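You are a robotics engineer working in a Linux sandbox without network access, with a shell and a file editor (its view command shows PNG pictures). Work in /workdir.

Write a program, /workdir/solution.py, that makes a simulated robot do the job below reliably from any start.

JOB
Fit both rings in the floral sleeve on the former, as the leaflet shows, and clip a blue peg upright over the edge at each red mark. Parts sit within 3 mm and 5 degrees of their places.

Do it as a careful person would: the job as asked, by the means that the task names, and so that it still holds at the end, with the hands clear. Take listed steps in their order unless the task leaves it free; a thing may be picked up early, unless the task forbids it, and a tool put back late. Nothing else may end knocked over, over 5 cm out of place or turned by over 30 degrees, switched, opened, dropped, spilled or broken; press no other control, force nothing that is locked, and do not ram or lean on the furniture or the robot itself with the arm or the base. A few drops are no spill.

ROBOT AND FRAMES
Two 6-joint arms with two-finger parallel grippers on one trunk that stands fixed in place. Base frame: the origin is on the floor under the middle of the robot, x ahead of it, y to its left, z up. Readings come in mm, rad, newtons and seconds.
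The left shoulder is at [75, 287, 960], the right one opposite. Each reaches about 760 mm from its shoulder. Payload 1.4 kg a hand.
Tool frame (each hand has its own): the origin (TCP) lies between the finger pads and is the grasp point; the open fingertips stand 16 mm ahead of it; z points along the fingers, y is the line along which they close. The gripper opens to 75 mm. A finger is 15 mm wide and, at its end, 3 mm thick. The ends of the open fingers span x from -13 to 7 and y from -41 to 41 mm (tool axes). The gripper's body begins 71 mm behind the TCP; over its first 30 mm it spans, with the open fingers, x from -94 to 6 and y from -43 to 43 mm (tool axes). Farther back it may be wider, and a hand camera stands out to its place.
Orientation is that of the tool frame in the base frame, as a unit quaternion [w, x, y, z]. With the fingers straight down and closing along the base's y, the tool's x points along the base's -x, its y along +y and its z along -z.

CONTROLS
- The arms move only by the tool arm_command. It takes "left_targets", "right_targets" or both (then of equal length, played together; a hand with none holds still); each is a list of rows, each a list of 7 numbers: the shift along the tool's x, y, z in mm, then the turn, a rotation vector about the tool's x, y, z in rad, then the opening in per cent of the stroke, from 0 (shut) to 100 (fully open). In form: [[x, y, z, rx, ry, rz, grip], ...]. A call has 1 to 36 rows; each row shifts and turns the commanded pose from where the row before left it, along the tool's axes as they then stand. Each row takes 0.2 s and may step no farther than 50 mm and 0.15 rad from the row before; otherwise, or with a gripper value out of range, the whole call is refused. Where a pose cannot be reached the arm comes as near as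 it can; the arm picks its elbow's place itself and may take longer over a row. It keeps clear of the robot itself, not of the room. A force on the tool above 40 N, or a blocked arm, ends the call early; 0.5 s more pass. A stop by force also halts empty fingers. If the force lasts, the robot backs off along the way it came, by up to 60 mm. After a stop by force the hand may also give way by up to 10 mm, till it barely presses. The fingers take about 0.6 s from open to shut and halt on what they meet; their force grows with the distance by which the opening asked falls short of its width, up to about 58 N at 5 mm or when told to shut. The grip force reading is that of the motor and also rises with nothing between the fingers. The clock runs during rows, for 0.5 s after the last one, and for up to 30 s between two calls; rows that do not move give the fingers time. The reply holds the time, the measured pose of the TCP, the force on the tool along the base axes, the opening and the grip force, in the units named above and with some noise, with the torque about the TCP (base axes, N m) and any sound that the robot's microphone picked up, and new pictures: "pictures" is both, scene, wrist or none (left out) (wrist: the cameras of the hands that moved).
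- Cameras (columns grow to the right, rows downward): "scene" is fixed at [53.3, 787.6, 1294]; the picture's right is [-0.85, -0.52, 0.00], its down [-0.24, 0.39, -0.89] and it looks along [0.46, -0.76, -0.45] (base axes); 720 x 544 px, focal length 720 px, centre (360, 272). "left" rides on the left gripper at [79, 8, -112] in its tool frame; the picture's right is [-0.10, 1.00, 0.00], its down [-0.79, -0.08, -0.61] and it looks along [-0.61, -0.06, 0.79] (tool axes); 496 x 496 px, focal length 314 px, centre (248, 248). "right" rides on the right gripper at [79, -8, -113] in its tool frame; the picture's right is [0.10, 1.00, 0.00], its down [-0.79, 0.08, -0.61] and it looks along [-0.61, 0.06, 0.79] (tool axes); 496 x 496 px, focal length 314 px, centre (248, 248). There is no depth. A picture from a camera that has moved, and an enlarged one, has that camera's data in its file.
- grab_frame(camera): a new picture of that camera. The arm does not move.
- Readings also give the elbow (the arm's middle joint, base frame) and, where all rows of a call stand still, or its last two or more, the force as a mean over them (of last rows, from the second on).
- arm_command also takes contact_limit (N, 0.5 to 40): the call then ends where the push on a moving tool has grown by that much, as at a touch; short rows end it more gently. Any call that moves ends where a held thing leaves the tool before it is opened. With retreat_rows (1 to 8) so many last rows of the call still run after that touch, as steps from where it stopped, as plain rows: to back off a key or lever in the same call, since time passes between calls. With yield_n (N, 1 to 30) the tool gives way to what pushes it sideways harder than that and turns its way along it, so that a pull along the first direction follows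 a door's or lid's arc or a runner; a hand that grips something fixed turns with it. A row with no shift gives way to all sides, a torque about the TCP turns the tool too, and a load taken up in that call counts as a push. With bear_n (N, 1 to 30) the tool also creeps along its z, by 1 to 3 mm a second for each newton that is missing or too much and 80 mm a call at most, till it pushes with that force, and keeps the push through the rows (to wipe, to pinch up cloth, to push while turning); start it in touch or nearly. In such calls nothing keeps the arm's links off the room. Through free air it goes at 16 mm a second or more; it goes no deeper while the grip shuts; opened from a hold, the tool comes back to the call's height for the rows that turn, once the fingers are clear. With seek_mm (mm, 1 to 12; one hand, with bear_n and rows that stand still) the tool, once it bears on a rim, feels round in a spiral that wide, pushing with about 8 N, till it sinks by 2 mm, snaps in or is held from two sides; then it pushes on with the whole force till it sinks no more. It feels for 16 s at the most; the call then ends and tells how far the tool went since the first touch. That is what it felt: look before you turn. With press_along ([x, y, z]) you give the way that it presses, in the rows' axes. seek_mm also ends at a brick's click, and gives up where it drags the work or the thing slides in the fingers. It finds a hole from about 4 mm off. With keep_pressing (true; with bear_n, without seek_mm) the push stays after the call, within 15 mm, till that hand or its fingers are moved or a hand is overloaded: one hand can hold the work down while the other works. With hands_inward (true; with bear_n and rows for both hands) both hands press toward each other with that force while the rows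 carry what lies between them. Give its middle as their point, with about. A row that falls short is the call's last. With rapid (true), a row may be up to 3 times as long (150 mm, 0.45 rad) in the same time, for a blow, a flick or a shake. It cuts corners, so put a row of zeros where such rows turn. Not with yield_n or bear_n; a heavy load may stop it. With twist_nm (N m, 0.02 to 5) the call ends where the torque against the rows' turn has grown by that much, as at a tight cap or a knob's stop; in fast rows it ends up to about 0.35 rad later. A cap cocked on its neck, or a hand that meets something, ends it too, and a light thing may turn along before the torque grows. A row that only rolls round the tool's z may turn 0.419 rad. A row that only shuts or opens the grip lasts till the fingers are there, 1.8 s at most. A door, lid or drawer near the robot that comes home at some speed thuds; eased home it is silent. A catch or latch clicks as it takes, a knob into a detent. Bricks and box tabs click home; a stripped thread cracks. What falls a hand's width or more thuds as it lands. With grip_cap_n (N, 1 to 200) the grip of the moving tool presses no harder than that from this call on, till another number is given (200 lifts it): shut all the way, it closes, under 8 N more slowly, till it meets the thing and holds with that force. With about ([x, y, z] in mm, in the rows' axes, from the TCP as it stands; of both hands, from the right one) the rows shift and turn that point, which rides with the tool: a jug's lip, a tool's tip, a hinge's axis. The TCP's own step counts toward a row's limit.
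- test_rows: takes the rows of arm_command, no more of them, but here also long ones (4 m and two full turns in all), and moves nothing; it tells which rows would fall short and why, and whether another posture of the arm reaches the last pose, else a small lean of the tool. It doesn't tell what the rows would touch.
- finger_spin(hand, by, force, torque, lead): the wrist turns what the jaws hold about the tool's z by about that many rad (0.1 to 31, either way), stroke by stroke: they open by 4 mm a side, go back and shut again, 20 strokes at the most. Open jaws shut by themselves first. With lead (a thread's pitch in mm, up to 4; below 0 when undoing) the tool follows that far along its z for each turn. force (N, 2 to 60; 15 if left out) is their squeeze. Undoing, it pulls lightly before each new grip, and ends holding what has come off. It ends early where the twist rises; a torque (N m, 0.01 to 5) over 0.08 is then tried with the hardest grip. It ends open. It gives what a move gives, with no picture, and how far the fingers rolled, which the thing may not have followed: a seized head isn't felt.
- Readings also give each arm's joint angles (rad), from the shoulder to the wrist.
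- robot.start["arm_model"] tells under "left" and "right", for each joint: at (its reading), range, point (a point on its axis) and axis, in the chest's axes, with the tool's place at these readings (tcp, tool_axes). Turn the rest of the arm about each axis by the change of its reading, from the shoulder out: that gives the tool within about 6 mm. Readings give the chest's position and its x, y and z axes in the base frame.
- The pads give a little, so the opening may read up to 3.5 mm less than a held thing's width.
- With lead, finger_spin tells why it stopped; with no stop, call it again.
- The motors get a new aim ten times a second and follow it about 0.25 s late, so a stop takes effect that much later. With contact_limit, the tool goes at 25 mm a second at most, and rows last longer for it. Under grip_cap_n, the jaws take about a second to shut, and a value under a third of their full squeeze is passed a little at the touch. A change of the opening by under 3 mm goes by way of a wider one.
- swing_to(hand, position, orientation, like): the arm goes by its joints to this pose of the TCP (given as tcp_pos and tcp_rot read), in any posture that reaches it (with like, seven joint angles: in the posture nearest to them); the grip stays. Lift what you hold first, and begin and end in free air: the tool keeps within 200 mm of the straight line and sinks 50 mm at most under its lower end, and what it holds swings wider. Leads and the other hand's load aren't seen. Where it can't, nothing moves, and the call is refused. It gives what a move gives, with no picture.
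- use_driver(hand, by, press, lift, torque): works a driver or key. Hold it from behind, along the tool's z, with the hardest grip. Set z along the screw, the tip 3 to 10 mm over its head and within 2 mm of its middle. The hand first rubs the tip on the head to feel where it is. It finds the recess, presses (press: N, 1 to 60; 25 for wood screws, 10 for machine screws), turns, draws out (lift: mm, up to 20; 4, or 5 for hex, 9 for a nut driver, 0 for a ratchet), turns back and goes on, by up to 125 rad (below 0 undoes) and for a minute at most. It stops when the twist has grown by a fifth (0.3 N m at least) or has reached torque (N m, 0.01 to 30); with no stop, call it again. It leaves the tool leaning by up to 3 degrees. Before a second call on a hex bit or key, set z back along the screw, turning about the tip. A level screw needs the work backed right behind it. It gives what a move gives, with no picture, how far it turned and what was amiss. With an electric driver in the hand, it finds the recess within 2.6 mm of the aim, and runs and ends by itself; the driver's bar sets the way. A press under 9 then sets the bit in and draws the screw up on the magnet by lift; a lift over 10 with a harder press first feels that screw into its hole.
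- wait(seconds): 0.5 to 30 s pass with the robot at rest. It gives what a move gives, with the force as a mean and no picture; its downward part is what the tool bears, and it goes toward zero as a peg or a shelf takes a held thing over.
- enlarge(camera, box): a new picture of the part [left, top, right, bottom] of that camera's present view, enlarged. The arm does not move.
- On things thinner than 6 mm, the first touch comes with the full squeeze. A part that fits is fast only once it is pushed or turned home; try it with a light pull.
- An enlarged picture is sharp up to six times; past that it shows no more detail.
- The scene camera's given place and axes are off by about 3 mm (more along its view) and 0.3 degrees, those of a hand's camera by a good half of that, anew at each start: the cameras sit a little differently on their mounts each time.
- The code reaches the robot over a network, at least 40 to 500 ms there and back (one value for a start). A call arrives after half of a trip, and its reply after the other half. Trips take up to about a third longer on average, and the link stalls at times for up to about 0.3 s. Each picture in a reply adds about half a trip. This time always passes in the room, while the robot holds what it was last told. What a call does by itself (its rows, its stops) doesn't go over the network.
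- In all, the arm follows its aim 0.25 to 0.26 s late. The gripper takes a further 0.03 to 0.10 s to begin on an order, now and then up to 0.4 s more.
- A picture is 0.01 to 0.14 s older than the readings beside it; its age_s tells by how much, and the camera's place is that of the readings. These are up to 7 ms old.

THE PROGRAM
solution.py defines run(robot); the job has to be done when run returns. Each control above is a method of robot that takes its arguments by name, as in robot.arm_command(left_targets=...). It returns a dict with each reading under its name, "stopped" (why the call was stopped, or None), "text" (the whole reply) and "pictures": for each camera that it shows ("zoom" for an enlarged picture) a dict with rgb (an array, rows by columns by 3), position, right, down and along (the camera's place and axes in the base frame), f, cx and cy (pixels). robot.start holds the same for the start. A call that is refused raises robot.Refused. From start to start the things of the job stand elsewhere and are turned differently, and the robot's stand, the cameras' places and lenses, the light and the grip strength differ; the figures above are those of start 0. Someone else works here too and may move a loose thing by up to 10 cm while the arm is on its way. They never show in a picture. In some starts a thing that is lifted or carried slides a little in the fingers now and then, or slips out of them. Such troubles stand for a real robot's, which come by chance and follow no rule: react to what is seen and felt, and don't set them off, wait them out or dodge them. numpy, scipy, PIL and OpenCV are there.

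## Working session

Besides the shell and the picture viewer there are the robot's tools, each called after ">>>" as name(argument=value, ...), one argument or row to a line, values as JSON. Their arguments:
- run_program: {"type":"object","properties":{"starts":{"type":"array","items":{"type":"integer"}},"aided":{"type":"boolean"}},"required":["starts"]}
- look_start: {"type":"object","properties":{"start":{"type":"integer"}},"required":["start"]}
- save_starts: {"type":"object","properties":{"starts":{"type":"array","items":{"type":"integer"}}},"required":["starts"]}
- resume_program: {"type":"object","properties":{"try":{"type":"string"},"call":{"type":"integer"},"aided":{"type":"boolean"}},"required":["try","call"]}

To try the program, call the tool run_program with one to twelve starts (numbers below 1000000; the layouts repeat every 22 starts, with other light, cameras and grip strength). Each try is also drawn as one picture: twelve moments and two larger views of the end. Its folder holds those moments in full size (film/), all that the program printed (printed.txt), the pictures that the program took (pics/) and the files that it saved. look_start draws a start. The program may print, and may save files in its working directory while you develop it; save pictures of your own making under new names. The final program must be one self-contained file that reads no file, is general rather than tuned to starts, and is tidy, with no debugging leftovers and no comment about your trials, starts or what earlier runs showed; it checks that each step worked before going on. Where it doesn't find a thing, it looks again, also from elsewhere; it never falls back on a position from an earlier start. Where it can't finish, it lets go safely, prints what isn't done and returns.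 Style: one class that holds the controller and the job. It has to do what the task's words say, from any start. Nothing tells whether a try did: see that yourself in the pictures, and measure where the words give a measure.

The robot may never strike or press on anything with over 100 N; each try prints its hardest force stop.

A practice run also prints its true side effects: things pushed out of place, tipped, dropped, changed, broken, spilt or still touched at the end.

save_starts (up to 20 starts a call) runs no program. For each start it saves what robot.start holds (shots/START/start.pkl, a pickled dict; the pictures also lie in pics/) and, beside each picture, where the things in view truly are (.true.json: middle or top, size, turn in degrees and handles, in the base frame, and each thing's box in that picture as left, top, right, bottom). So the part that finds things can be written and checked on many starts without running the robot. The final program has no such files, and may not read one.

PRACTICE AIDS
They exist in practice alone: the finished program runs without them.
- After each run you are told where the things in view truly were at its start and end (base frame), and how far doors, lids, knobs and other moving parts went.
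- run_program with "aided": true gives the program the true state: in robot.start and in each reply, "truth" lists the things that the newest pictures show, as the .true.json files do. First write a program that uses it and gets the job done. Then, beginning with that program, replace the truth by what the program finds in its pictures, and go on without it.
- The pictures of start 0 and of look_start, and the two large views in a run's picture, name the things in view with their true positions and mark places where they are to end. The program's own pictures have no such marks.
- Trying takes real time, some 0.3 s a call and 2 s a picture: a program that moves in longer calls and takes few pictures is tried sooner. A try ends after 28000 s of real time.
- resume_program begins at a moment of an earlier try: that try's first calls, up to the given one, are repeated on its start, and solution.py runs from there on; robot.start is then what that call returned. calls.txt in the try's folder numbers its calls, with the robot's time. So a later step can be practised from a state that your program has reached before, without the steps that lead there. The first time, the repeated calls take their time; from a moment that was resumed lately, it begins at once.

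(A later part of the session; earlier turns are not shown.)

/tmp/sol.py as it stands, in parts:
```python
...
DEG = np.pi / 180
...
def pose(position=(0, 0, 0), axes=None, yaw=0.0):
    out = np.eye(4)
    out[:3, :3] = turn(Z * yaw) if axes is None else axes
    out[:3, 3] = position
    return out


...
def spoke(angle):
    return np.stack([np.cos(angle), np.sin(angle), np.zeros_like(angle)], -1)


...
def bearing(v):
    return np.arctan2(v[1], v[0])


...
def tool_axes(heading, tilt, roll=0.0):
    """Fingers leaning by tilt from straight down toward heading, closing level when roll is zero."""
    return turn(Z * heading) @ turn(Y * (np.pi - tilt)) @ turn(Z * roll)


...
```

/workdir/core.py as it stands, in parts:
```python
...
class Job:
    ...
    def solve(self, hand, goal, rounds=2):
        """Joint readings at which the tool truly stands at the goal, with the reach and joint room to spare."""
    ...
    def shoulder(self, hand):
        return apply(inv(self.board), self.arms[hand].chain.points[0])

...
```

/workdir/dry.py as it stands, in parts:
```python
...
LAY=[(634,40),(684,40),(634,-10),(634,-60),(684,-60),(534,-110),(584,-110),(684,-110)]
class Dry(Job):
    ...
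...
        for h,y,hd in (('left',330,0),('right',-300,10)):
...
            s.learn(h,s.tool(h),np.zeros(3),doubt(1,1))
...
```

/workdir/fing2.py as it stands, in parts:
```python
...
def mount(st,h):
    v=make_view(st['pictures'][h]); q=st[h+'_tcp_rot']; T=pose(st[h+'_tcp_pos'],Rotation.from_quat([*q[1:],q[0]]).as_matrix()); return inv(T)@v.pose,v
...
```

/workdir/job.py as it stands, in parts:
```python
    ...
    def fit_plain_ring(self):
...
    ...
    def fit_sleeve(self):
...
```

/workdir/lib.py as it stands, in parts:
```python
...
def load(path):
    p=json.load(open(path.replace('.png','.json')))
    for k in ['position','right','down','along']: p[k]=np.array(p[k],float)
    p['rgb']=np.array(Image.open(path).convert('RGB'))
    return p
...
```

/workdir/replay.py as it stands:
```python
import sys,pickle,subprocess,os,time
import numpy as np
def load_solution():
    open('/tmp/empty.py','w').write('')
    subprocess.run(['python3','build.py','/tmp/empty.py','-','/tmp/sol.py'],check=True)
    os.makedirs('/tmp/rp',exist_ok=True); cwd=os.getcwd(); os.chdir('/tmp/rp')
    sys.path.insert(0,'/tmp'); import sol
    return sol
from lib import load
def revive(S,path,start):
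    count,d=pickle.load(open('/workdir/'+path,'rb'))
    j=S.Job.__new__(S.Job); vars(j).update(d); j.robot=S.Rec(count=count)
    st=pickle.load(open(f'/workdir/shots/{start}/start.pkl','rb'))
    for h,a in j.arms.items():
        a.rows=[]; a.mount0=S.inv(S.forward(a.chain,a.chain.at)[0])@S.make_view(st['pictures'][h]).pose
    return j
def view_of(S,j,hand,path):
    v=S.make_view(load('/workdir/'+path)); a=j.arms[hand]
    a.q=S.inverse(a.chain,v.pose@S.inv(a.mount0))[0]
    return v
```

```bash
        """Comes down on a thing from above, looks whether all is still in its place, and shuts the fingers on it."""
        self.arms[hand].grip = 100 * opening / STROKE
        before = self.world[name].pose
        self.travel(hand, raised(grasp, 55))
        for height in (22, 0):
            self.look(hand)
            item = self.world[name]
            if not found(item, 0.62) or np.linalg.norm(item.pose[:3, 3] - before[:3, 3]) > 8:
                raise Trouble(f'the {NAMES[name]} has moved')
            if 'sleeve' in self.world and self.world['sleeve'].seen > 60 and not found(self.world['sleeve'], 0.4):
                raise Trouble('the sleeve has moved')
            goal = pose(item.pose[:3, 3] - before[:3, 3]) @ grasp
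            if height:
                self.go(hand, raised(goal, height), pace=20)
        axes = tool_axes(bearing(goal[:3, 1]) - np.pi / 2, 0)
        self.settle(hand, raised(goal, 18), spread([2, 1.5, 6], 2), CORNER, axes)
        self.descend(hand, goal, spread([2, 1.5, 1.2], 1.5), axes)
        self.grip(hand, name, *widths)
        tool = self.tool(hand)
        sideways = ((apply(tool, CORNER) - apply(goal, CORNER)) @ tool[:3, 1]) * tool[:3, 1]
        self.hold(hand, name, reframed(moved(item, pose(sideways) @ item.pose), inv(tool)), doubt(0.3, 0.3), 1.0, 3.0)

    def let_go(self, hand, opening, **options):
        arm = self.arms[hand]
        self.world[arm.held], arm.held, arm.load = self.carried(hand), None, None
        self.set_grip(hand, opening, **options)

    def watch(self, hand, point, size, own=True):
        """Looks at what the hand holds with its own camera and with the other hand's."""
        sightings = []
        for eye in [hand] * own + [other(hand)]:
            self.look(eye, *((None, None) if eye == hand else (point, size)))
            sightings.append(found(self.arms[hand].load, 0.55))
        if not any(sightings):
            raise Trouble(f'the {NAMES.get(self.arms[hand].held, "peg")} is not seen in the fingers')

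    def carrying_tilt(self, hand, radius, height, depth):
        """The least tilt of a pinch on a round edge that can be brought to that height on the former, and its heading."""
        headings = bearing(-self.shoulder(hand)) - np.array([35, 30, 25, 20]) * DEG
        for tilt in np.arange(30, 80, 2) * DEG:
            for heading in headings:
                if self.reach(hand, rim_pinch(radius, height, depth, heading, tilt)) > 22:
                    return tilt, heading
        return 80 * DEG, headings[0]

    def rim_grasp(self, hand, name, radius, height, depth, tilts):
        """A pinch on a round thing's edge that is within reach and clear of its neighbours."""
        place = self.world[name].pose
        toward = bearing(place[:3, 3] - self.shoulder(hand)) - yaw_of(place)
        best = None
        for tilt in np.arange(min(tilts), tilts[1] + 1e-3, 3 * DEG):
            for aside in np.array([-12, -24, 0, -36, 12, -48, -60, -72]) * DEG:
                grasp = place @ rim_pinch(radius, height, depth, toward + aside, tilt)
                sunk = max(-apply(grasp, CORNER)[2], 0)
                grasp = raised(grasp, sunk)
                if self.reach(hand, grasp, raised(grasp, 55)) > 9:
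                    room = min(self.clearance(hand, raised(grasp, 2 * (sunk > 0)), 22, name), 6)
                    if best is None or room > best[0] + 0.5:
                        best = room, grasp
            if best and best[0] >= 6:
                break
        if best is None or best[0] < 0.5:
            raise Trouble(f'the {NAMES[name]} cannot be reached')
        self.debug('plan', name, np.array(tilts) / DEG, best[0], np.arccos(-best[1][2, 2]) / DEG)
        return best[1]

    def line_up(self, hand, stage, within, point, size):
        """Watches the held ring or sleeve and corrects the hand, till it stands at the pose that stage gives."""
        arm = self.arms[hand]
        for attempt in range(7):
            self.watch(hand, point, size, own=attempt % 3 == 0)
            error = offset(stage() @ arm.load.pose, self.carried(hand).pose)
            self.debug('lower', error[:3], error[3:] / DEG)
            if (np.abs(error) < within * (1 + attempt / 8)).all():
                return
            self.settle(hand, stage(), 0.75 * within, arm.load.pose[:3, 3])
        raise Trouble(f'the {NAMES[arm.held]} does not line up')

    def lower_round(self, hand, heading, height):
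        """Carries the held ring or sleeve over the former's posts and down round them to that height."""
        arm = self.arms[hand]

        def stage(z=height):
            load, middle = self.carried(hand).pose, self.world['former'].pose[:3, 3] + Z * z
            tool = pose(middle, turn(np.cross(load[:3, 2], Z)) @ load[:3, :3]) @ inv(arm.load.pose)
            return self.leaned(hand, about(middle, Z * wrap(heading + np.pi / 2 - bearing(tool[:3, 1]))) @ tool, middle)

        above = POST_TOP + 35
        start = self.carried(hand).pose[:3, 3]
        self.rise(hand, 25)
        self.go(hand, self.leaned(hand, raised(self.tool(hand), above - start[2] - 25), start + Z * above), stage(above))
        self.unsure_hold(hand, 1.5, 5)
        self.watch(hand, Z * 150, 420)
        self.go(hand, stage(above - 15), stage(100), stage(height + 12), pace=25)
        self.line_up(hand, stage, spread([1.0, 1.0, 2], [0.9, 0.9, 5]), Z * 60, 260)

    # ------------------------------------------------------------ the rings and the sleeve

    def in_place(self, name, shift=2.6, lean=2.5):
        """Whether the last look found that part at its place on the former."""
        item = self.world[name]
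        error = item.pose[:3, 3] + item.pose[:3, 2] * SLEEVE_HEIGHT / 2 * (name == 'sleeve')
        error = error - self.world['former'].pose[:3, 3] - Z * (HOME[name] + SLEEVE_HEIGHT / 2 * (name == 'sleeve'))
        self.debug('placed', name, error, lean_of(item.pose) / DEG, item.seen, item.share)
        return found(item, 0.55) and np.linalg.norm(error) < shift and lean_of(item.pose) < lean * DEG

    def confirm(self, hand, name, point, size):
        """Looks whether a part that was let go has come to its place."""
        for _ in range(2):
            self.look(hand, point, size)
            if self.in_place(name):
                return self.fitted.add(name)
        raise Trouble(f'the {NAMES[name]} is not in its place')

    def fit_plain_ring(self):
        """Drops the plain ring round the former's step."""
        hand = 'left'
        tilt, heading = self.carrying_tilt(hand, RING, STEP_TOP + 7, 5)
        self.travel('right', self.vantage('right', Z * 80, 28 * DEG, 420))
        self.look('right')
        if self.arms[hand].held is None:
            self.locate(hand, 'sleeve')
            self.locate(hand, 'plain')
            if self.in_place('plain'):
                return self.fitted.add('plain')
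            self.take(hand, 'plain', self.rim_grasp(hand, 'plain', RING, 0, 5, (tilt, 58 * DEG)), 22, (0.8, 4))
        self.lower_round(hand, heading, STEP_TOP + 7.5)
        self.let_go(hand, 9)
        self.world['plain'] = moved(self.world['plain'], raised(self.world['former'].pose, HOME['plain'] + 1),
                                    doubt([1, 1, 2], [1.5, 1.5, 0]))
        self.go(hand, self.leaned(hand, raised(self.tool(hand), 140), self.tool(hand)[:3, 3] + Z * 140), pace=30)
        self.confirm('right', 'plain', Z * 30, 220)

    def fit_sleeve(self):
        """Stands the sleeve on the former's ledge, round the plain ring."""
        hand = 'left'
        tilt, heading = self.carrying_tilt(hand, SLEEVE, RIM + 10, 8)
        if self.arms[hand].held is None:
            self.locate(hand, 'sleeve')
            if self.in_place('sleeve'):
                return self.fitted.add('sleeve')
            grasp = self.rim_grasp(hand, 'sleeve', SLEEVE - 0.3, SLEEVE_HEIGHT, 8, (tilt, 72 * DEG))
            self.take(hand, 'sleeve', grasp, 16, (-1, 3))
        self.lower_round(hand, heading, LEDGE + 9)
        self.rise(hand, LEDGE - 3 - self.carried(hand).pose[2, 3], pace=4)
        self.watch(hand, Z * 70, 260, own=False)
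        self.let_go(hand, 12)
        self.world['sleeve'].doubt = doubt(1, [1, 1, 0])
        self.world['sleeve'].slack = doubt([0.4, 0.4, 0.2], [0.1, 0.1, 0])
        self.rise(hand, 25)
        self.confirm('right', 'sleeve', Z * 70, 260)

    def hub_grasp(self, hand, seat):
        """A pinch on the spoked ring's hub with which it can be brought to its seat."""
        rest, facing = self.world['spoked'].pose, bearing(-self.shoulder(hand)) - yaw_of(seat)
        for tilt, aside in product(range(25, 63), (-5, 0, -10, -15)):
            hold = pinch(Z * 3.0, facing + aside * DEG, tilt * DEG)
            if self.reach(hand, rest @ hold, raised(seat @ hold, 10)) > 9 and self.clearance(hand, rest @ hold, 54, 'spoked') > 1:
                self.debug('hold', tilt, self.clearance(hand, rest @ hold, 54, 'spoked'))
                return rest @ hold
        raise Trouble('the spoked ring cannot be brought to the former')

    def fit_spoked_ring(self):
        """Lays the spoked ring in the sleeve's top, hub up, with its spokes in the posts' notches."""
        hand = 'right'
        arm = self.arms[hand]

        def seat(ring, z=0):
            former = self.world['former'].pose
            middle = (former[:3, 3] + apply(self.world['sleeve'].pose, Z * SLEEVE_HEIGHT)) / 2
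            return pose([*middle[:2], SEAT + z], yaw=yaw_of(ring.pose) + wrap(yaw_of(former) - yaw_of(ring.pose), 120 * DEG))

        def stage(z=12):
            place = seat(self.carried(hand), z)
            return self.leaned(hand, place @ inv(arm.load.pose), place[:3, 3])

        self.world.pop('plain', None)
        self.travel('left', self.vantage('left', Z * RIM, -8 * DEG, 400, 36 * DEG))
        self.look('left')
        if arm.held is None:
            self.locate(hand, 'spoked')
            self.take(hand, 'spoked', self.hub_grasp(hand, seat(self.world['spoked'])), 54, (35, 42))
        self.rise(hand, 25)
        self.go(hand, raised(self.tool(hand), max(SEAT + 50 - self.carried(hand).pose[2, 3], 0)), stage(45), stage(24))
        self.unsure_hold(hand, 1.5, 3)
        self.line_up(hand, stage, spread([0.9, 0.9, 3], 1.1), Z * RIM, 220)
        self.rise(hand, SEAT - 4 - self.carried(hand).pose[2, 3], pace=4)
        self.watch(hand, Z * RIM, 220, own=False)
        self.let_go(hand, 52)
        self.world['spoked'].doubt = doubt(1, 1)
        self.world['sleeve'].doubt = doubt([1, 1, 0.5], [0.5, 0.5, 0])
        self.rise(hand, 30)
        self.confirm('left', 'spoked', Z * RIM, 220)
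        ring = self.world['spoked']
        ring.pose = ring.pose @ pose(yaw=120 * DEG * round((yaw_of(self.world['former'].pose) - yaw_of(ring.pose)) / (120 * DEG)))
E
cat > pegs.py <<'E'

    # ------------------------------------------------------------ turning the former

    def stand_by(self, hand):
        """Puts a hand where it is out of the other's way and its camera sees the top of the former."""
        aside, distance = (-25, 440) if hand == 'left' else (45, 500)
        goal = self.vantage(hand, Z * 110, aside * DEG, distance, 33 * DEG)
        if np.linalg.norm(goal[:3, 3] - self.tool(hand)[:3, 3]) > 40:
            self.travel(hand, goal)

    def post_tilt(self, hand, *angles):
        return self.best_tilt(hand, lambda tilt: [raised(post_pinch(a, tilt), 10) for a in angles], 42, 70)

    def turn_former(self, hand, post, goal):
        """Turns the former by one of its posts, till that post stands at the goal's bearing."""
        self.stand_by(other(hand))
        if self.turning:
            self.find_turn(other(hand))
        for _ in range(3):
            begin = yaw_of(self.world['former'].pose) + post * 120 * DEG
            angle = wrap(goal - begin)
            if abs(angle) < 5 * DEG:
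                return
            tilt = self.post_tilt(hand, begin, goal).tilt
            self.debug('turn', hand, post, begin / DEG, goal / DEG, tilt / DEG)

            def grasp(turned=0.0):
                return self.world['former'].pose @ post_pinch(post * 120 * DEG + turned, tilt)

            self.arms[hand].grip = 100 * 28 / STROKE
            self.travel(hand, self.lifted(hand, grasp(), 26))
            self.look(hand)
            axes = turn(Z * begin)
            self.settle(hand, raised(grasp(), 20), spread([2.5, 2, 4], 1.2), CORNER, axes)
            self.descend(hand, raised(grasp(), 0.5), spread([2.5, 2, 1.5], 1.2), axes)
            self.grip(hand, 'post', POST_WIDTH - 2.5, POST_WIDTH + 2.5)
            self.turning = angle
            arc = np.linspace(0, angle + 2.5 * DEG * np.sign(angle), int(abs(angle) / (4 * DEG)) + 2)
            self.go(hand, *[raised(grasp(turned), -3) for turned in arc[1:]])
            self.set_grip(hand, 28)
            self.rise(hand, 30)
            self.find_turn(other(hand))
        raise Trouble('the former does not turn')

    def find_turn(self, hand):
        """Measures how far the former has turned, and checks that all on it has come along."""
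        parts = ('former', 'sleeve', 'spoked')
        before = {name: self.world[name] for name in (*parts, *self.clipped.values())}

        def suppose(angle, unsure):
            motion = about(before['former'].pose[:3, 3], Z * angle)
            for name, item in before.items():
                more = doubt([1.2, 1.2, 0], [0, 0, unsure * (name != 'sleeve')])
                self.world[name] = moved(item, motion @ item.pose, item.doubt + more)

        view, best = self.snap(hand, Z * 100, 270), None
        for angle in np.linspace(self.turning, 0, int(abs(self.turning) / (12 * DEG)) + 2):
            suppose(angle, 3.5)
            trial = self.match(hand, view, self.camera(hand), {name: self.world[name] for name in ('board', *parts)})
            self.debug_look(hand, view, trial)
            if best is None or trial.score > best.score:
                best = trial
            if found(trial.things['former'], 0.8) and found(trial.things['spoked'], 0.8):
                break
        suppose(wrap(yaw_of(best.things['former'].pose) - yaw_of(before['former'].pose)), 1.5)
        self.turning = 0
        self.look(hand, view=view)
        self.debug('turned', 'former', self.world['former'].pose[:3, 3], yaw_of(self.world['former'].pose) / DEG, yaw_of(self.world['spoked'].pose) / DEG)
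        self.check_seats()

    def check_seats(self):
        """Stops the work where the spoked ring or the sleeve has left its seat."""
        for name in ('spoked', 'sleeve'):
            if not self.in_place(name, 9, 6) and self.world[name].seen > 100:
                raise Trouble(f'the {NAMES[name]} has left its seat')

    # ------------------------------------------------------------ the pegs

    def peg_place(self, mark, lean=PEG_CLIPPED / 2):
        """The pose of a peg whose jaws close evenly on the ring and the sleeve at that mark.

        At the usual lean its outer half stands upright against the sleeve.
        """
        ring, sleeve = self.world['spoked'].pose, self.world['sleeve'].pose
        angle = yaw_of(ring) + MARKS[mark]
        rim = apply(sleeve, SLEEVE * spoke(angle - yaw_of(sleeve)) + Z * SLEEVE_HEIGHT)
        wall = min((rim - ring[:3, 3]) @ spoke(angle), SLEEVE)
        pivot = ring[:3, 3] * [1, 1, 0] + ((wall + RING - WIRE) / 2 + PEG_RISE * lean) * spoke(angle)
        return pose(pivot + Z * ((RIM + rim[2]) / 2 + PEG_RISE), turn(Z * angle) @ turn(Y * lean))

    def peg_aim(self, mark):
        """Where a peg is let go: it rises and leans out a little as it bites."""
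        return raised(self.peg_place(mark, self.variant.lean * DEG), -0.7)

    def peg_tilt(self, hand, angle):
        """The tilt with which that hand best clips a peg on at that bearing."""
        place = pose(SLEEVE * spoke(angle) + Z * (RIM + PEG_RISE + 22), turn(Z * angle) @ turn(Y * PEG_ON_RAIL / 2))
        rack = [racked_peg(2) @ pose(yaw=10 * DEG)] if hand == 'left' else []
        return self.best_tilt(hand, lambda tilt: [p @ peg_pinch(-np.pi / 2, tilt) for p in [place] + rack], 36, 72)

    def grab_peg(self, hand, peg, hold):
        """Comes down on a standing peg and pinches its handles, which opens its jaws."""
        self.arms[hand].grip = 100 * 32 / STROKE
        grasp = self.world[peg].pose @ hold
        hover = next((z for z in (22, 34, 46) if self.clearance(hand, raised(grasp, z), 32, peg) > 10), 58)
        self.travel(hand, self.lifted(hand, grasp, hover))
        for unsure in (doubt([0.3, 0.6, 1.2], 0.5), doubt([1, 6, 3], [5, 2, 2])):
            self.world[peg].doubt = self.world[peg].doubt + unsure
            self.look(hand)
            if found(self.world[peg], 0.45, 15):
                break
        else:
            raise Trouble('a peg is not in its place')
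        rest = self.world[peg].pose
        self.go(hand, raised(rest @ hold, 14), raised(rest @ hold, 1), pace=12)
        self.settle(hand, rest @ hold, spread([2, 1.5, 1.3], 1.5), CORNER, rest[:3, :3])
        self.grip(hand, peg, 3, 10)
        held = inv(self.tool(hand)) @ rest
        held = about(CORNER, np.cross(held[:3, 0], Y * np.sign(held[1, 0]))) @ held
        held[1, 3] = 0
        self.hold(hand, peg, thing(peg_solids(PEG_OPEN), held), doubt(0.25, 0.2), 1.2, 2.0)

    def release_peg(self, hand, gape):
        """Eases the squeeze off, so that the jaws close without a jolt, and lifts the fingers clear."""
        peg = self.arms[hand].held
        if self.variant.gentle and gape == PEG_CLIPPED:
            for force in (14, 6, 1):
                self.set_grip(hand, 0, grip_cap_n=force)
                self.debug('eased', self.width(hand), self.readings[hand + '_finger_force'])
            self.let_go(hand, 16)
            self.set_grip(hand, 28, grip_cap_n=200)
        else:
            self.let_go(hand, 28)
        self.world[peg] = thing(peg_solids(gape), self.world[peg].pose, doubt([1.2, 1.2, 1.8], 2.5), doubt([0.2, 0.2, 0.3], 0.25))
        self.rise(hand, 24)

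    def rail_hold(self, hand, peg, place, tilt):
        """A pinch at that tilt on the peg, were it standing at that place on the rail, or None."""
        for askew, spare, room in ((5, 20, 8), (10, 8, 1)):
            hold = peg_pinch((askew - 90) * DEG, tilt)
            if self.reach(hand, place @ hold, raised(place @ hold, 26)) > spare and self.clearance(hand, place @ hold, 32, peg) > room:
                return hold

    def slide_peg(self, hand, peg, tilt):
        """Slides a peg along the rail to where the fingers can take it at that tilt."""
        start = self.world[peg].pose
        places = (pose([PEG_SLOTS[0][0], y, PEG_SLOTS[0][2]], racked_peg(0)[:3, :3])
                  for y in np.arange(RAIL_END, start[1, 3], 15.0)[::-1])
        places = [place for place in places if self.rail_hold(hand, peg, place, tilt) is not None][:3]
        if not places:
            raise Trouble('a peg cannot be taken from the rail')
        holds = [peg_pinch(heading * DEG, lean * DEG) for heading in (-85, 85) for lean in (40, 30, 20, 10)]
        hold = max(holds, key=lambda h: min(30, self.reach(hand, raised(start @ h, 22), places[-1] @ h)))
        self.debug('slide', peg, start[1, 3], places[-1][1, 3], bearing(hold[:3, 2]) / DEG, np.arccos(-hold[2, 2]) / DEG)
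        self.grab_peg(hand, peg, hold)
        goal = pose(places[-1][:3, 3] - self.carried(hand).pose[:3, 3]) @ self.tool(hand)
        self.go(hand, goal, pace=20)
        self.settle(hand, goal, spread([2, 4, 2], 2), CORNER)
        self.release_peg(hand, PEG_ON_RAIL)
        place = pose([places[-1][0, 3], *self.world[peg].pose[1:3, 3]], places[-1][:3, :3])
        self.world[peg] = moved(self.world[peg], place, doubt([0.3, 2, 1.5], [3, 0.5, 0.5]))

    def fetch_peg(self, hand, tilt):
        """Takes a peg off the rail: the left hand from the left end of the row, the right from the right end."""
        if not self.racked:
            raise Trouble('no peg is left on the rail')
        peg = (max if hand == 'left' else min)(self.racked, key=lambda name: self.world[name].pose[1, 3])
        if self.rail_hold(hand, peg, self.world[peg].pose, tilt) is None:
            self.slide_peg(hand, peg, tilt)
        hold = self.rail_hold(hand, peg, self.world[peg].pose, tilt)
        if hold is None:
            raise Trouble('a peg cannot be taken from the rail')
        self.debug('fetch', hand, peg, tilt / DEG, bearing(hold[:3, 2]) / DEG)
        self.grab_peg(hand, peg, hold)
        self.racked.remove(peg)
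        self.rise(hand, 26)

    def aim_peg(self, hand, mark, height, within, point):
        """Watches the held peg and corrects the hand, till that point of the peg stands so high over its aim."""
        arm = self.arms[hand]
        for attempt in range(8):
            self.watch(hand, self.peg_place(mark)[:3, 3] * [0.5, 0.5, 0.9], 200, own=attempt % 2 == 0)
            aim = raised(self.peg_aim(mark), height)
            error = offset(inv(aim) @ self.carried(hand).pose @ pose(point), pose(point))
            self.debug('peg error', height, error[:3], error[3:] / DEG)
            if (np.abs(error) < within * (1 + attempt / 10)).all():
                return
            self.settle(hand, aim @ inv(arm.load.pose), 0.85 * within, apply(arm.load.pose, point), aim[:3, :3], tries=4)
        raise Trouble('a peg does not line up')

    def lower_peg(self, hand, mark):
        """Lines the held peg's open jaws up over the edge at a mark, and lowers them astride it."""
        arm = self.arms[hand]

        def stage(height):
            return raised(self.peg_aim(mark), height) @ inv(arm.load.pose)

        self.travel(hand, self.lifted(hand, stage(0), 34))
        self.unsure_hold(hand, 1.2, 2.0)
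        self.watch(hand, self.peg_place(mark)[:3, 3] * [0.5, 0.5, 0.9], 200)
        within, jaws = spread([1.1, 2, 3.5], [1.8, 1.8, 3]), -Z * 30
        self.go(hand, stage(22), pace=8)
        self.settle(hand, stage(22), 0.8 * within, apply(arm.load.pose, jaws), self.peg_aim(mark)[:3, :3])
        self.aim_peg(hand, mark, 22, within, jaws)
        self.rise(hand, stage(1.5)[2, 3] - self.tool(hand)[2, 3], pace=5)

    def peg_sits(self, mark, shift=2.4, turn_deg=4.2):
        """Whether the peg at that mark was last seen at its place."""
        peg = self.world[self.clipped[mark]]
        error = offset(inv(self.peg_place(mark, (self.variant.lean + 0.8) * DEG)) @ peg.pose, np.eye(4))
        self.debug('peg placed', mark, error[:3], error[3:] / DEG, peg.seen, peg.share)
        return np.linalg.norm(error[:3]) < shift and np.linalg.norm(error[3:]) < turn_deg * DEG

    def clip_peg(self, hand, mark):
        """Clips a peg from the rail over the edge at a mark, and sets it right where it is not."""
        arm = self.arms[hand]
        tilt = self.peg_tilt(hand, yaw_of(self.peg_place(mark))).tilt
        self.stand_by(other(hand))
        for _ in range(3):
            if mark in self.clipped:
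                self.grab_peg(hand, self.clipped[mark], peg_pinch(-np.pi / 2, tilt))
                del self.clipped[mark]
            else:
                if arm.held is None:
                    self.fetch_peg(hand, tilt)
                self.lower_peg(hand, mark)
            self.aim_peg(hand, mark, 0, spread([1.4, 1.0, 1.0], [1.6, 1.5, 3]), -Z * 8)
            peg = self.clipped[mark] = arm.held
            self.release_peg(hand, PEG_CLIPPED)
            self.look(other(hand), Z * 105, 270)
            seen = found(self.world[peg], 0.55)
            self.look(hand)
            self.check_seats()
            if not seen and not found(self.world[peg], 0.55):
                raise Trouble('a peg did not stay on the edge')
            if self.peg_sits(mark):
                return

    def plan_pegs(self):
        """The bearings at which the right and the left hand stop turning each post, and the hand for the peg before it."""
        def post(hand, angle):
            return self.post_tilt(hand, angle).cost

        def peg(hand, angle):
            return self.peg_tilt(hand, angle).cost

        def strain(*costs):
            return max(costs) + 0.1 * sum(costs)

        last = min(np.array([120, 125]) * DEG, key=lambda a: 8 * (a > 121 * DEG) + strain(
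            post('left', a), post('right', a + 120 * DEG), peg('right', a + 20 * DEG), min(peg(h, a - 20 * DEG) for h in HANDS)))
        half = min(np.arange(160, 201, 10) * DEG, key=lambda a: strain(post('left', a), post('right', a), peg('right', a - 60 * DEG)))
        return half, last, min(HANDS, key=lambda hand: peg(hand, last - 20 * DEG))

    # ------------------------------------------------------------ the job

    def steps(self):
        """The leaflet's steps. The former is turned to bring each mark within reach, and ends as it stood."""
        for step in (self.survey, self.fit_plain_ring, self.fit_sleeve, self.fit_spoked_ring):
            yield step,
        half, last, hand = self.plan_pegs()
        self.debug('plan', half / DEG, last / DEG, hand)
        for post in (2, 0, 1):
            yield self.turn_former, 'right', post, half
            yield self.clip_peg, 'right', (3 * post - 2) % 9
            yield self.turn_former, 'left', post, last
            yield self.clip_peg, hand, (3 * post - 1) % 9
            yield self.clip_peg, 'right', 3 * post

    def recover(self):
        """After a step has failed: finds out what the hands still hold, and lifts them clear."""
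        for hand, arm in self.arms.items():
            if arm.held is not None and self.width(hand) < 0.45 * arm.held_width:
                self.debug('LOST', hand, arm.held, self.carried(hand).pose[:3, 3])
                name = arm.held
                self.let_go(hand, 20)
                self.racked.discard(name)
                if name not in NAMES:
                    del self.world[name]
            elif arm.held is None and arm.grip == 0:
                self.set_grip(hand, min(self.width(hand) + 14, STROKE), grip_cap_n=200)
            if arm.sightings and self.clearance(hand, self.tool(hand), self.width(hand)) < 25:
                self.rise(hand, 20)
                self.go(hand, self.lifted(hand, self.tool(hand), 35), pace=20)

    def attempt(self, step, *arguments):
        """Does a step; where it fails, recovers and does it anew."""
        for tries_left in (3, 2, 1, 0):
            try:
                return step(*arguments)
            except (Trouble, self.robot.Refused) as trouble:
                print(f'{step.__name__}: {trouble}')
                self.debug('TROUBLE', trouble)
                self.recover()
                if not tries_left:
                    raise

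    def withdraw(self):
        """Puts back whatever a hand still holds, and takes the hands away from the work."""
        for hand, arm in self.arms.items():
            if arm.held is not None:
                self.travel(hand, self.lifted(hand, arm.origin, 40))
                self.settle(hand, raised(arm.origin, 30), spread([1.5, 1.5, 4], 1.5), CORNER)
                self.descend(hand, arm.origin, spread(2, 2), np.eye(3))
                self.let_go(hand, arm.held_width + 14)
                self.rise(hand, 30)
            if arm.sightings:
                self.stand_by(hand)

    def undone(self):
        """What is not done, after a last look with both cameras."""
        if 'spoked' in self.fitted:
            for hand in HANDS:
                self.look(hand, Z * 105, 270)
            self.fitted -= {name for name in ('sleeve', 'spoked') if not self.in_place(name, 3, 5)}
        amiss = [f'the {NAMES[name]} is not in its place' for name in HOME if name not in self.fitted]
        amiss += [f'the peg at mark {mark + 1} sits amiss' for mark in self.clipped if not self.peg_sits(mark, 3, 5)]
        return amiss + [f'mark {mark + 1} has no peg' for mark in range(9) if mark not in self.clipped]

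    def run(self):
        try:
            for step in self.steps():
                self.debug_step(step)
                self.attempt(*step)
        except (Trouble, self.robot.Refused):
            print('The job is given up.')
        try:
            self.attempt(self.withdraw)
        except (Trouble, self.robot.Refused):
            print('The hands could not be withdrawn.')
        amiss = self.undone()
        print('Not done: ' + '; '.join(amiss) + '.' if amiss else 'Done.')
E
python3 - <<'E'
s=open('/workdir/kit.py').read()
def rep(a,b):
    global s
    assert a in s,a
    s=s.replace(a,b,1)
rep("PLAIN_REST, SPOKED_REST = np.array([-105, 345, 15.5]), np.array([-5, -240, 15.5])","PLAIN_REST, SLEEVE_REST, SPOKED_REST = np.array([[-105, 345, 15.5], [0, 190, 0], [-5, -240, 15.5]])")
rep("CORNER = np.array","HOME = {'plain': LEDGE + 1.5, 'sleeve': LEDGE, 'spoked': SEAT}    # heights at which the parts lie on the former\nCORNER = np.array")
rep('''def rim_pinch(radius, height, depth, heading, side, tilt):
    """A pinch across a round edge, that deep; side 1 has the edge's middle on the right, -1 on the left."""''','''def rim_pinch(radius, height, depth, heading, tilt):
    """A pinch across a round edge, that deep, with the edge's middle to the left of the fingers."""''')
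rep("spoke(heading + side * np.pi / 2)","spoke(heading - np.pi / 2)")
open('/workdir/kit.py','w').write(s)
s=open('/workdir/core.py').read()
rep("NAMES = {'plain': 'plain ring', 'sleeve': 'sleeve', 'spoked': 'spoked ring'}","NAMES = {'plain': 'plain ring', 'sleeve': 'sleeve', 'spoked': 'spoked ring', 'post': 'post'}")
rep("        self.arms = {}\n","        self.turning = 0                       # a turn of the former that has not been measured yet\n        self.arms = {}\n")
open('/workdir/core.py','w').write(s)
s=open('/workdir/dev.py').read()
s+='''def _debug_step(self,step):
    if self.world and hasattr(self.robot,'_r'): save(self,f'before_{step[0].__name__}')
    self.debug('#####',step[0].__name__,*step[1:])
Job.debug_step=_debug_step
Job.variant=Rec(lean=3.0,gentle=True)
'''
open('/workdir/dev.py','w').write(s)
E
cat > dry.py <<'E'
from replay import *
S=load_solution(); from sol import *
import pickle
S.FRICTION*=0
LAY=[(634,40),(684,40),(634,-10),(634,-60),(684,-60),(534,-110),(584,-110),(684,-110)]
class Dry(Job):
    checks=True
    def __init__(s,lay,err=(0,0,0)):
        st=pickle.load(open('/workdir/shots/4/start.pkl','rb'))
        Job.__init__(s,Rec(start=st,count=0,Refused=KeyboardInterrupt)); s.board=pose([lay[0]+err[0],lay[1]+err[1],752+err[2]]); s.t=0; s.looks=0; s.next_width=6
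    def survey(s):
        s.furnish(); s.world['sleeve']=thing(sleeve_solids(),pose(SLEEVE_REST))
        for h,y,hd in (('left',330,0),('right',-300,10)):
            s.swing(h,inverse(s.arms[h].chain,pose([330, y, BOARD_HEIGHT + 280], tool_axes(hd * DEG, 15 * DEG)))[0])
            s.learn(h,s.tool(h),np.zeros(3),doubt(1,1))
        s.go('left', s.vantage('left', np.array([-40, 0, 40.0]), 0, 480))
    def debug(s,*a):
        if a[0] not in ('peg error','lower','placed','peg placed','eased','grip'): print(f'[{s.t:.0f}]',*[round(float(x),1) if isinstance(x,(float,np.floating)) else x for x in a])
    def debug_settled(s,*a): pass
    def play(s,hand,aims,**o):
        a=s.arms[hand]; n=0
        for q in aims:
            e=offset(forward(a.chain,q)[0],forward(a.chain,a.q)[0]); n+=max(1,np.ceil(np.linalg.norm(e[3:])/0.148)); a.q=a.aim=q
        s.t+=0.2*n+0.9; s.robot.count+=1
        s.readings[hand+'_grip_width']=a.grip*.75 or s.grabbed(hand)
    def grabbed(s,hand):
        a=s.arms[hand]
        if a.held is not None: return s.width(hand)
        c=apply(s.tool(hand),CORNER)
        if np.hypot(*c[:2])<50: return 17.4
        d={n:gap(thing([block(c,(1,1,1))],np.eye(4)),i) for n,i in s.world.items() if isinstance(n,int)}
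        if d and min(d.values())<6: return 6.0
        return 38.6 if hand=='right' else (1.8 if c[2]<50 else 0.6)
    def swing(s,hand,q): s.arms[hand].q=s.arms[hand].aim=q
    def look(s,hand,*a,**k):
        s.looks+=1; s.t+=1.2
        for i in list(s.world.values())+[x.load for x in s.arms.values() if x.load]: i.seen,i.share=300,1.0
        return Rec(good=True)
    def confirm(s,hand,name,*a):
        p=s.world[name].pose; s.world[name].pose=pose(Z*HOME[name],yaw=yaw_of(p)); Job.confirm(s,hand,name,*a)
    def find_turn(s,hand):
        for n in('former','sleeve','spoked',*s.clipped.values()): s.world[n]=moved(s.world[n],pose(yaw=s.turning)@s.world[n].pose)
        s.turning=0
if __name__=='__main__':
  for lay in [LAY[int(k)] for k in sys.argv[1]]:
    print('=========',lay); j=Dry(lay); t0=time.process_time()
    j.run()
    print('time',j.t,'looks',j.looks,'calls',j.robot.count,'cpu',time.process_time()-t0)
E
python3 dry.py 0 2>&1 | cut -c1-170
```

```text
========= (634, 40)
[0] ##### survey
[2] ##### fit_plain_ring
[14] plan plain [34. 58.] 6 34.0
[21] NEAR left [11, 11, 10, 9] take descend rise
[32] NEAR left [19, 16, 13, 10, 6] fit_plain_ring lower_round go
[40] NEAR left [6, 11, 14, 30] attempt fit_plain_ring go
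[44] ##### fit_sleeve
[49] plan sleeve [38. 72.] 6 38.0
[55] NEAR left [8, 8, 7, 7] take descend rise
[59] NEAR left [8, 16, 19] fit_sleeve lower_round rise
[73] NEAR left [4, 3, 1, -2] attempt fit_sleeve rise
[77] NEAR left [6, 7, 12] attempt fit_sleeve rise
[80] ##### fit_spoked_ring
[88] hold 49 4.9
[95] NEAR right [7, 7, 7, 4] take descend rise
[103] NEAR right [9, 11, 11] attempt fit_spoked_ring rise
[112] NEAR right [6, 3, 2, 0] attempt fit_spoked_ring rise
[116] NEAR right [6, 8, 15] attempt fit_spoked_ring rise
[119] plan 200.0 120.0 left
[119] ##### turn_former right 2 3.5
[121] turn right 2 240.0 200.0 50.0
[126] NEAR right [5, 5, 5] turn_former descend rise
[130] NEAR right [-3, -3, -4, -4, -4, -3, -3, 0, 2, 5] attempt turn_former go
[134] NEAR right [0, 3, 7] attempt turn_former rise
[135] ##### clip_peg right 4
[135] fetch right 8 54.0 -80.0
[142] NEAR right [10, 7] fetch_peg grab_peg go
[144] NEAR right [1, 4, 11] clip_peg fetch_peg rise
[158] NEAR right [5, 3, 2, 2, 1] clip_peg lower_peg rise
[170] NEAR right [9, 10, 10] clip_peg release_peg rise
[174] ##### turn_former left 2 2.1
[178] turn left 2 200.0 120.0 52.0
[178] NEAR left [30, 30, 30, 30, 30, 30, 30, 30, 30, 22, 19, 18, 29, 28, 7] attempt turn_former travel
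[184] NEAR left [5, 5, 5] turn_former descend rise
[188] NEAR left [-3, -4, -3, -4, -4, -3, -3, -2, -3, -8, -10, -9, -8, -3, 3, 0, -5, -10, -9, -10, -5] attempt turn_former go
[194] NEAR left [-9, -7, -5] attempt turn_former rise
[196] ##### clip_peg left 5
[196] fetch left 0 44.0 -85.0
[203] NEAR left [1, 4, 11] clip_peg fetch_peg rise
[215] NEAR left [5, 3, 2, 2, 1] clip_peg lower_peg rise
[227] NEAR left [9, 10, 10] clip_peg release_peg rise
[231] ##### clip_peg right 6
[234] fetch right 7 54.0 -80.0
[243] NEAR right [10, 7] fetch_peg grab_peg go
[245] NEAR right [1, 4, 11] clip_peg fetch_peg rise
[259] NEAR right [5, 3, 2, 2, 1] clip_peg lower_peg rise
[271] NEAR right [9, 10, 10] clip_peg release_peg rise
[275] ##### turn_former right 0 3.5
[275] turn right 0 -120.0 200.0 50.0
[275] NEAR right [25, 27, 30, 30, 30, 30, 6] attempt turn_former travel
[279] NEAR right [5, 5, 5] turn_former descend rise
[283] NEAR right [-3, -3, -4, -4, -4, -3, -3, 0, 2, 5] attempt turn_former go
[287] NEAR right [0, 3, 7] attempt turn_former rise
[289] ##### clip_peg right 7
[289] fetch right 6 54.0 -80.0
[295] NEAR right [10, 7] fetch_peg grab_peg go
[297] NEAR right [1, 4, 11] clip_peg fetch_peg rise
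[311] NEAR right [5, 3, 2, 2, 1] clip_peg lower_peg rise
[323] NEAR right [9, 10, 10] clip_peg release_peg rise
[327] ##### turn_former left 0 2.1
[331] turn left 0 -160.0 120.0 52.0
[331] NEAR left [30, 30, 30, 30, 30, 30, 30, 30, 30, 22, 19, 18, 29, 28, 7] attempt turn_former travel
[337] NEAR left [5, 5, 5] turn_former descend rise
[341] NEAR left [-3, -4, -3, -4, -4, -3, -3, -2, -3, -8, -10, -9, -8, -3, 3, 0, -5, -10, -9, -10, -10] attempt turn_former go
[347] NEAR left [-10, -9, -7] attempt turn_former rise
[348] ##### clip_peg left 8
[348] fetch left 1 44.0 -85.0
[355] NEAR left [1, 4, 11] clip_peg fetch_peg rise
[368] NEAR left [5, 3, 2, 2, 1] clip_peg lower_peg rise
[380] NEAR left [9, 10, 10] clip_peg release_peg rise
[384] ##### clip_peg right 0
[387] fetch right 5 54.0 -80.0
[395] NEAR right [10, 7] fetch_peg grab_peg go
[398] NEAR right [1, 4, 11] clip_peg fetch_peg rise
[411] NEAR right [5, 3, 2, 2, 1] clip_peg lower_peg rise
[423] NEAR right [9, 10, 10] clip_peg release_peg rise
[427] ##### turn_former right 1 3.5
[427] turn right 1 240.0 200.0 50.0
[427] NEAR right [25, 27, 30, 30, 30, 30, 6] attempt turn_former travel
[432] NEAR right [5, 5, 5] turn_former descend rise
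[436] NEAR right [-3, -3, -4, -4, -4, -3, -3, 0, 2, 5] attempt turn_former go
[440] NEAR right [0, 3, 7] attempt turn_former rise
[441] ##### clip_peg right 1
[441] slide 4 -260.0 -310.0 -85.0 30.0
[449] NEAR right [1, 1] fetch_peg slide_peg go
[452] NEAR right [9, 9, 9] slide_peg release_peg rise
[454] fetch right 4 54.0 -80.0
[459] NEAR right [1, 4, 11] clip_peg fetch_peg rise
[473] NEAR right [5, 3, 2, 2, 1] clip_peg lower_peg rise
[485] NEAR right [9, 10, 10] clip_peg release_peg rise
[489] ##### turn_former left 1 2.1
[493] turn left 1 200.0 120.0 52.0
[493] NEAR left [30, 30, 30, 30, 30, 30, 30, 30, 30, 22, 19, 18, 29, 28, 7] attempt turn_former travel
[499] NEAR left [5, 5, 5] turn_former descend rise
[503] NEAR left [-3, -4, -3, -4, -4, -3, -3, -2, -3, -8, -10, -9, -8, -3, 3, 0, -5, -10, -9, -10, -10] attempt turn_former go
[509] NEAR left [-10, -9, -7] attempt turn_former rise
[511] ##### clip_peg left 2
[511] fetch left 2 44.0 -80.0
[518] NEAR left [1, 4, 11] clip_peg fetch_peg rise
[531] NEAR left [5, 3, 2, 1, 1] clip_peg lower_peg rise
[543] NEAR left [9, 10, 10] clip_peg release_peg rise
[547] ##### clip_peg right 3
[550] slide 3 -229.0 -310.0 -85.0 20.0
[561] NEAR right [1, 1] fetch_peg slide_peg go
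[564] NEAR right [9, 9, 9] slide_peg release_peg rise
[566] fetch right 3 54.0 -80.0
[572] NEAR right [1, 4, 11] clip_peg fetch_peg rise
[585] NEAR right [5, 3, 2, 2, 1] clip_peg lower_peg rise
[598] NEAR right [9, 10, 10] clip_peg release_peg rise
Done.
time 607.9000000000015 looks 130 calls 239 cpu 34.029631365
```

```bash
cd /workdir && (python3 dry.py 751 > /tmp/d1.txt 2>&1 &) ; sleep 2; python3 dry.py 6432 > /tmp/d2.txt 2>&1; cat /tmp/d1.txt /tmp/d2.txt | grep -E '====|TROUBLE|ARMS|UNREACH|Error|done|Done|time|plan|hold' | cut -c1-150
```

```text
========= (684, -110)
[14] plan plain [74. 58.] 6 58.0
[49] plan sleeve [76. 72.] 6 72.0
[93] hold 46 1.2
[120] plan 160.0 125.0 right
Done.
time 594.5000000000013 looks 128 calls 227 cpu 38.098606848
========= (534, -110)
[14] plan plain [32. 58.] 6 32.0
[88] plan sleeve [38. 72.] 6 38.0
[128] hold 25 4.2
[155] plan 160.0 120.0 right
[212] TROUBLE there is no place to look from
[215] TROUBLE there is no place to look from
[215] TROUBLE there is no place to look from
[215] TROUBLE there is no place to look from
[215] TROUBLE there is no place to look from
[215] TROUBLE there is no place to look from
[215] TROUBLE there is no place to look from
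[215] TROUBLE there is no place to look from
Not done: mark 1 has no peg; mark 2 has no peg; mark 3 has no peg; mark 4 has no peg; mark 6 has no peg; mark 7 has no peg; mark 8 has no peg; mark 9 
time 217.29999999999978 looks 50 calls 95 cpu 9.734745019999998
========= (684, 40)
[15] plan plain [46. 58.] 6 46.0
[49] plan sleeve [50. 72.] 6 50.0
[89] hold 60 1.7
[120] plan 200.0 120.0 left
[131] NEAR right [-3, -2, -3, -2, -3, -3, -2, 0, 3, 3] attempt turn_former go========= (584, -110)
[14] plan plain [42. 58.] 6 42.0
[48] plan sleeve [48. 72.] 6 48.0
[88] hold 26 4.2
[115] plan 160.0 120.0 right
[172] TROUBLE there is no place to look from
[174] TROUBLE there is no place to look from
[174] TROUBLE there is no place to look from
[174] TROUBLE there is no place to look from
[174] TROUBLE there is no place to look from
[174] TROUBLE there is no place to look from
[174] TROUBLE there is no place to look from
[174] TROUBLE there is no place to look from
Not done: mark 1 has no peg; mark 2 has no peg; mark 3 has no peg; mark 4 has no peg; mark 6 has no peg; mark 7 has no peg; mark 8 has no peg; mark 9 
time 176.79999999999987 looks 43 calls 66 cpu 10.278070077
========= (684, -60)
[14] plan plain [60. 58.] 6 58.0
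[49] plan sleeve [64. 72.] 6 64.0
[120] TROUBLE the sleeve does not line up
[181] TROUBLE the sleeve does not line up
[242] TROUBLE the sleeve does not line up
[303] TROUBLE the sleeve does not line up
Not done: the sleeve is not in its place; the spoked ring is not in its place; mark 1 has no peg; mark 2 has no peg; mark 3 has no peg; mark 4 has no 
time 320.2 looks 62 calls 188 cpu 9.066643059
========= (634, -60)
[14] plan plain [46. 58.] 6 46.0
[49] plan sleeve [52. 72.] 6 52.0
[89] hold 40 3.7
[116] plan 170.0 120.0 right
[208] ARMS right 40 clip_peg lower_peg travel
[237] ARMS right 44 fetch_peg grab_peg travel
[364] ARMS right 40 clip_peg lower_peg travel
[392] ARMS right 44 fetch_peg grab_peg travel
[527] ARMS right 43 clip_peg lower_peg travel
[555] ARMS right 40 fetch_peg grab_peg travel
Done.
time 598.7000000000015 looks 129 calls 229 cpu 37.868110066
========= (634, -10)
[14] plan plain [40. 58.] 6 40.0
[49] plan sleeve [44. 72.] 6 44.0
[119] TROUBLE the sleeve does not line up
[122] UNREACH left [0.27 0.27] fit_sleeve lower_round rise
[180] TROUBLE the sleeve does not line up
[183] UNREACH left [0.27 0.27] fit_sleeve lower_round rise
[241] TROUBLE the sleeve does not line up
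[244] UNREACH left [0.27 0.27] fit_sleeve lower_round rise
[302] TROUBLE the sleeve does not line up
Not done: the sleeve is not in its place; the spoked ring is not in its place; mark 1 has no peg; mark 2 has no peg; mark 3 has no peg; mark 4 has no 
time 319.40000000000003 looks 62 calls 188 cpu 8.873178957999997
```

```bash
cd /workdir && python3 - <<'E'
import pickle,glob
for s in sorted(int(p.split('/')[-1]) for p in glob.glob('shots/*')):
    d=pickle.load(open(f'shots/{s}/start.pkl','rb'))
    print(s,d['left_tcp_pos'],d['right_tcp_pos'],round(d['pictures']['left']['f'],2))
E
```

```text
0 [252.8, 99.5, 1013.2] [252.4, -473.7, 978.2] 313.7
1 [271.0, 38.4, 982.4] [221.7, -509.6, 980.9] 313.7
2 [269.4, 50.7, 982.2] [237.2, -494.8, 980.6] 313.7
3 [271.4, -3.1, 983.3] [296.1, -336.3, 1003.7] 313.7
4 [271.7, 31.8, 982.3] [216.8, -509.9, 980.6] 313.7
5 [273.7, 18.1, 982.5] [216.7, -509.8, 982.7] 313.7
6 [270.2, 45.7, 982.1] [219.4, -509.8, 979.6] 313.7
7 [310.0, 120.2, 982.0] [253.5, -475.1, 982.4] 313.7
8 [270.4, 41.0, 982.2] [222.6, -506.0, 980.3] 313.7
9 [270.9, 26.4, 974.6] [188.1, -524.2, 980.4] 313.7
10 [274.1, 4.7, 982.6] [178.6, -531.0, 1003.0] 313.7
11 [313.5, 110.7, 982.3] [252.0, -470.3, 1019.6] 313.7
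12 [313.6, 112.3, 982.0] [253.6, -472.8, 1006.6] 313.7
13 [271.6, 39.2, 982.3] [218.3, -509.3, 980.9] 313.7
14 [272.7, 20.0, 982.5] [202.1, -515.9, 1002.4] 313.7
15 [269.4, 46.7, 981.9] [235.2, -492.0, 979.4] 313.7
16 [265.0, 69.7, 981.7] [255.2, -474.7, 980.1] 313.7
17 [271.8, -15.6, 983.6] [179.8, -529.8, 980.6] 313.7
18 [264.7, 69.7, 981.8] [222.2, -507.1, 980.4] 313.7
19 [265.7, 67.1, 982.0] [218.0, -509.6, 981.5] 313.7
22 [315.5, 111.3, 981.7] [254.3, -475.1, 1026.6] 313.7
23 [270.2, 43.0, 982.3] [220.4, -502.8, 1010.2] 313.7
```

```bash
cd /workdir && cat > /tmp/d3.py <<'E'
import sys; sys.path.insert(0,'/workdir')
from dry import *
def dbg(s,*a): print(f'[{s.t:.0f}]',*[round(float(x),1) if isinstance(x,(float,np.floating)) else x for x in a])
Dry.debug=dbg; Dry.debug_settled=lambda s,h,n,e: print('   settled',n,e[:3],e[3:]/DEG)
for k in (2,5):
    j=Dry(LAY[k]); j.checks=False; j.survey()
    try: j.fit_plain_ring(); j.fit_sleeve()
    except Trouble as e: print(e)
for k in (5,6,3):
    j=Dry(LAY[k]); j.survey(); print(LAY[k])
    for aside in (20,30,45,60):
        row=[]
        for d in (340,380,420,460,500):
            heading=bearing(Z*110-j.shoulder('right'))+aside*DEG; slope=33*DEG
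            axes=tool_axes(heading,70*DEG-slope); eye=Z*110+d*(np.sin(slope)*Z-np.cos(slope)*spoke(heading))
            q,sp,room=j.solve('right',pose(eye-axes@j.arms['right'].mount[:3,3],axes))
            row.append(f'{sp:.0f}/{room:.2f}')
        print(aside,row)
E
python3 /tmp/d3.py | cut -c1-150
```

```text
[14] placed plain [-105.  345.   -8.] 0.0 300 1.0
[14] plan plain [40. 58.] 6 40.0
   settled 0 [ 0.01 -0.01  4.  ] [0. 0. 0.]
   settled 1 [-0.01  0.    0.01] [-0.   -0.04 -0.  ]
[25] grip 1.8 0.1
[36] lower [ -0.02  -0.01 -12.  ] [ 0.  0. -0.]
   settled 1 [ 0.12 -0.07 -0.04] [-0.05 -0.07  0.21]
[39] lower [ 0.12 -0.07 -0.04] [-0.05 -0.07  0.21]
[44] placed plain [0. 0. 0.] 0.0 300 1.0
[49] placed sleeve [  0. 190. -22.] 0.0 300 1.0
[49] plan sleeve [44. 72.] 6 44.0
   settled 0 [ 0.01 -0.02  4.  ] [0. 0. 0.]
   settled 1 [-0.17  0.01  0.04] [0.02 0.17 0.01]
[59] grip 0.6 0.1
[71] lower [ -0.02  -0.01 -12.  ] [ 0.02  0.01 -0.  ]
   settled 5 [-1.41 -2.63 -0.  ] [-0.01 -0.01 -0.24]
[78] lower [-1.41 -2.63 -0.  ] [-0.01 -0.01 -0.24]
   settled 5 [1.07 1.96 0.  ] [-0.01 -0.01  0.22]
[84] lower [1.07 1.96 0.  ] [-0.01 -0.01  0.22]
   settled 5 [-1.41 -2.63 -0.  ] [-0.01 -0.01 -0.25]
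[92] lower [-1.41 -2.63 -0.  ] [-0.01 -0.01 -0.25]
   settled 5 [1.07 1.96 0.  ] [-0.01 -0.01  0.22]
[99] lower [1.07 1.96 0.  ] [-0.01 -0.01  0.22]
   settled 5 [-1.41 -2.63 -0.  ] [-0.01 -0.01 -0.25]
[106] lower [-1.41 -2.63 -0.  ] [-0.01 -0.01 -0.25]
   settled 5 [1.07 1.96 0.  ] [-0.01 -0.01  0.22]
[114] lower [1.07 1.96 0.  ] [-0.01 -0.01  0.22]
   settled 5 [-1.41 -2.63 -0.  ] [-0.01 -0.01 -0.25]
the sleeve does not line up
[14] placed plain [-105.  345.   -8.] 0.0 300 1.0
[14] plan plain [32. 58.] 6 32.0
   settled 0 [ 0.01 -0.    4.  ] [0. 0. 0.]
   settled 1 [-0.01  0.    0.01] [-0.   -0.04 -0.  ]
[24] grip 1.8 0.1
[36] lower [ -0.02  -0.   -12.  ] [ 0.01  0.   -0.  ]
   settled 5 [-1.77 -2.27 -0.11] [0.31 0.3  0.44]
[43] lower [-1.77 -2.27 -0.11] [0.31 0.3  0.44]
   settled 5 [ 1.51  1.52 -0.11] [0.31 0.3  0.91]
[49] lower [ 1.51  1.52 -0.11] [0.31 0.3  0.91]
   settled 5 [-1.77 -2.27 -0.11] [0.31 0.3  0.44]
[57] lower [-1.77 -2.27 -0.11] [0.31 0.3  0.44]
   settled 5 [ 1.51  1.52 -0.11] [0.31 0.3  0.91]
[64] lower [ 1.51  1.52 -0.11] [0.31 0.3  0.91]
   settled 5 [-1.77 -2.27 -0.11] [0.31 0.3  0.44]
[71] lower [-1.77 -2.27 -0.11] [0.31 0.3  0.44]
   settled 5 [ 1.51  1.52 -0.11] [0.31 0.3  0.91]
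[79] lower [ 1.51  1.52 -0.11] [0.31 0.3  0.91]
[83] placed plain [0. 0. 0.] 0.0 300 1.0
[88] placed sleeve [  0. 190. -22.] 0.0 300 1.0
[88] plan sleeve [38. 72.] 6 38.0
   settled 0 [ 0.01 -0.01  4.  ] [0. 0. 0.]
   settled 1 [-0.17  0.01  0.04] [0.02 0.19 0.01]
[99] grip 0.6 0.1
[110] lower [ -0.02  -0.01 -12.  ] [ 0.02  0.01 -0.  ]
   settled 1 [ 0.19 -0.18 -0.07] [-0.06 -0.06  0.3 ]
[113] lower [ 0.19 -0.18 -0.07] [-0.06 -0.06  0.3 ]
[120] placed sleeve [0. 0. 0.] 0.0 300 1.0
(534, -110)
20 ['149/0.75', '149/0.64', '145/0.51', '136/0.36', '122/0.20']
30 ['126/0.64', '122/0.51', '114/0.37', '103/0.22', '88/0.05']
45 ['77/0.36', '67/0.22', '55/0.06', '39/-0.11', '21/-0.32']
60 ['18/-0.05', '4/-0.30', '-14/-0.50', '-33/-0.58', '-54/-0.65']
(584, -110)
20 ['117/0.75', '121/0.66', '120/0.55', '116/0.42', '107/0.28']
30 ['93/0.62', '94/0.52', '90/0.40', '82/0.26', '71/0.11']
45 ['44/0.31', '38/0.18', '28/0.03', '15/-0.16', '0/-0.48']
60 ['-15/-0.25', '-28/-0.34', '-43/-0.42', '-60/-0.50', '-80/-0.57']
(634, -60)
20 ['68/0.68', '76/0.62', '81/0.54', '81/0.45', '78/0.34']
30 ['45/0.52', '49/0.45', '50/0.36', '47/0.25', '40/0.12']
45 ['-5/-0.02', '-7/-0.11', '-13/-0.20', '-22/-0.29', '-34/-0.38']
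60 ['-65/-0.17', '-75/-0.25', '-87/-0.32', '-102/-0.40', '-118/-0.47']
```

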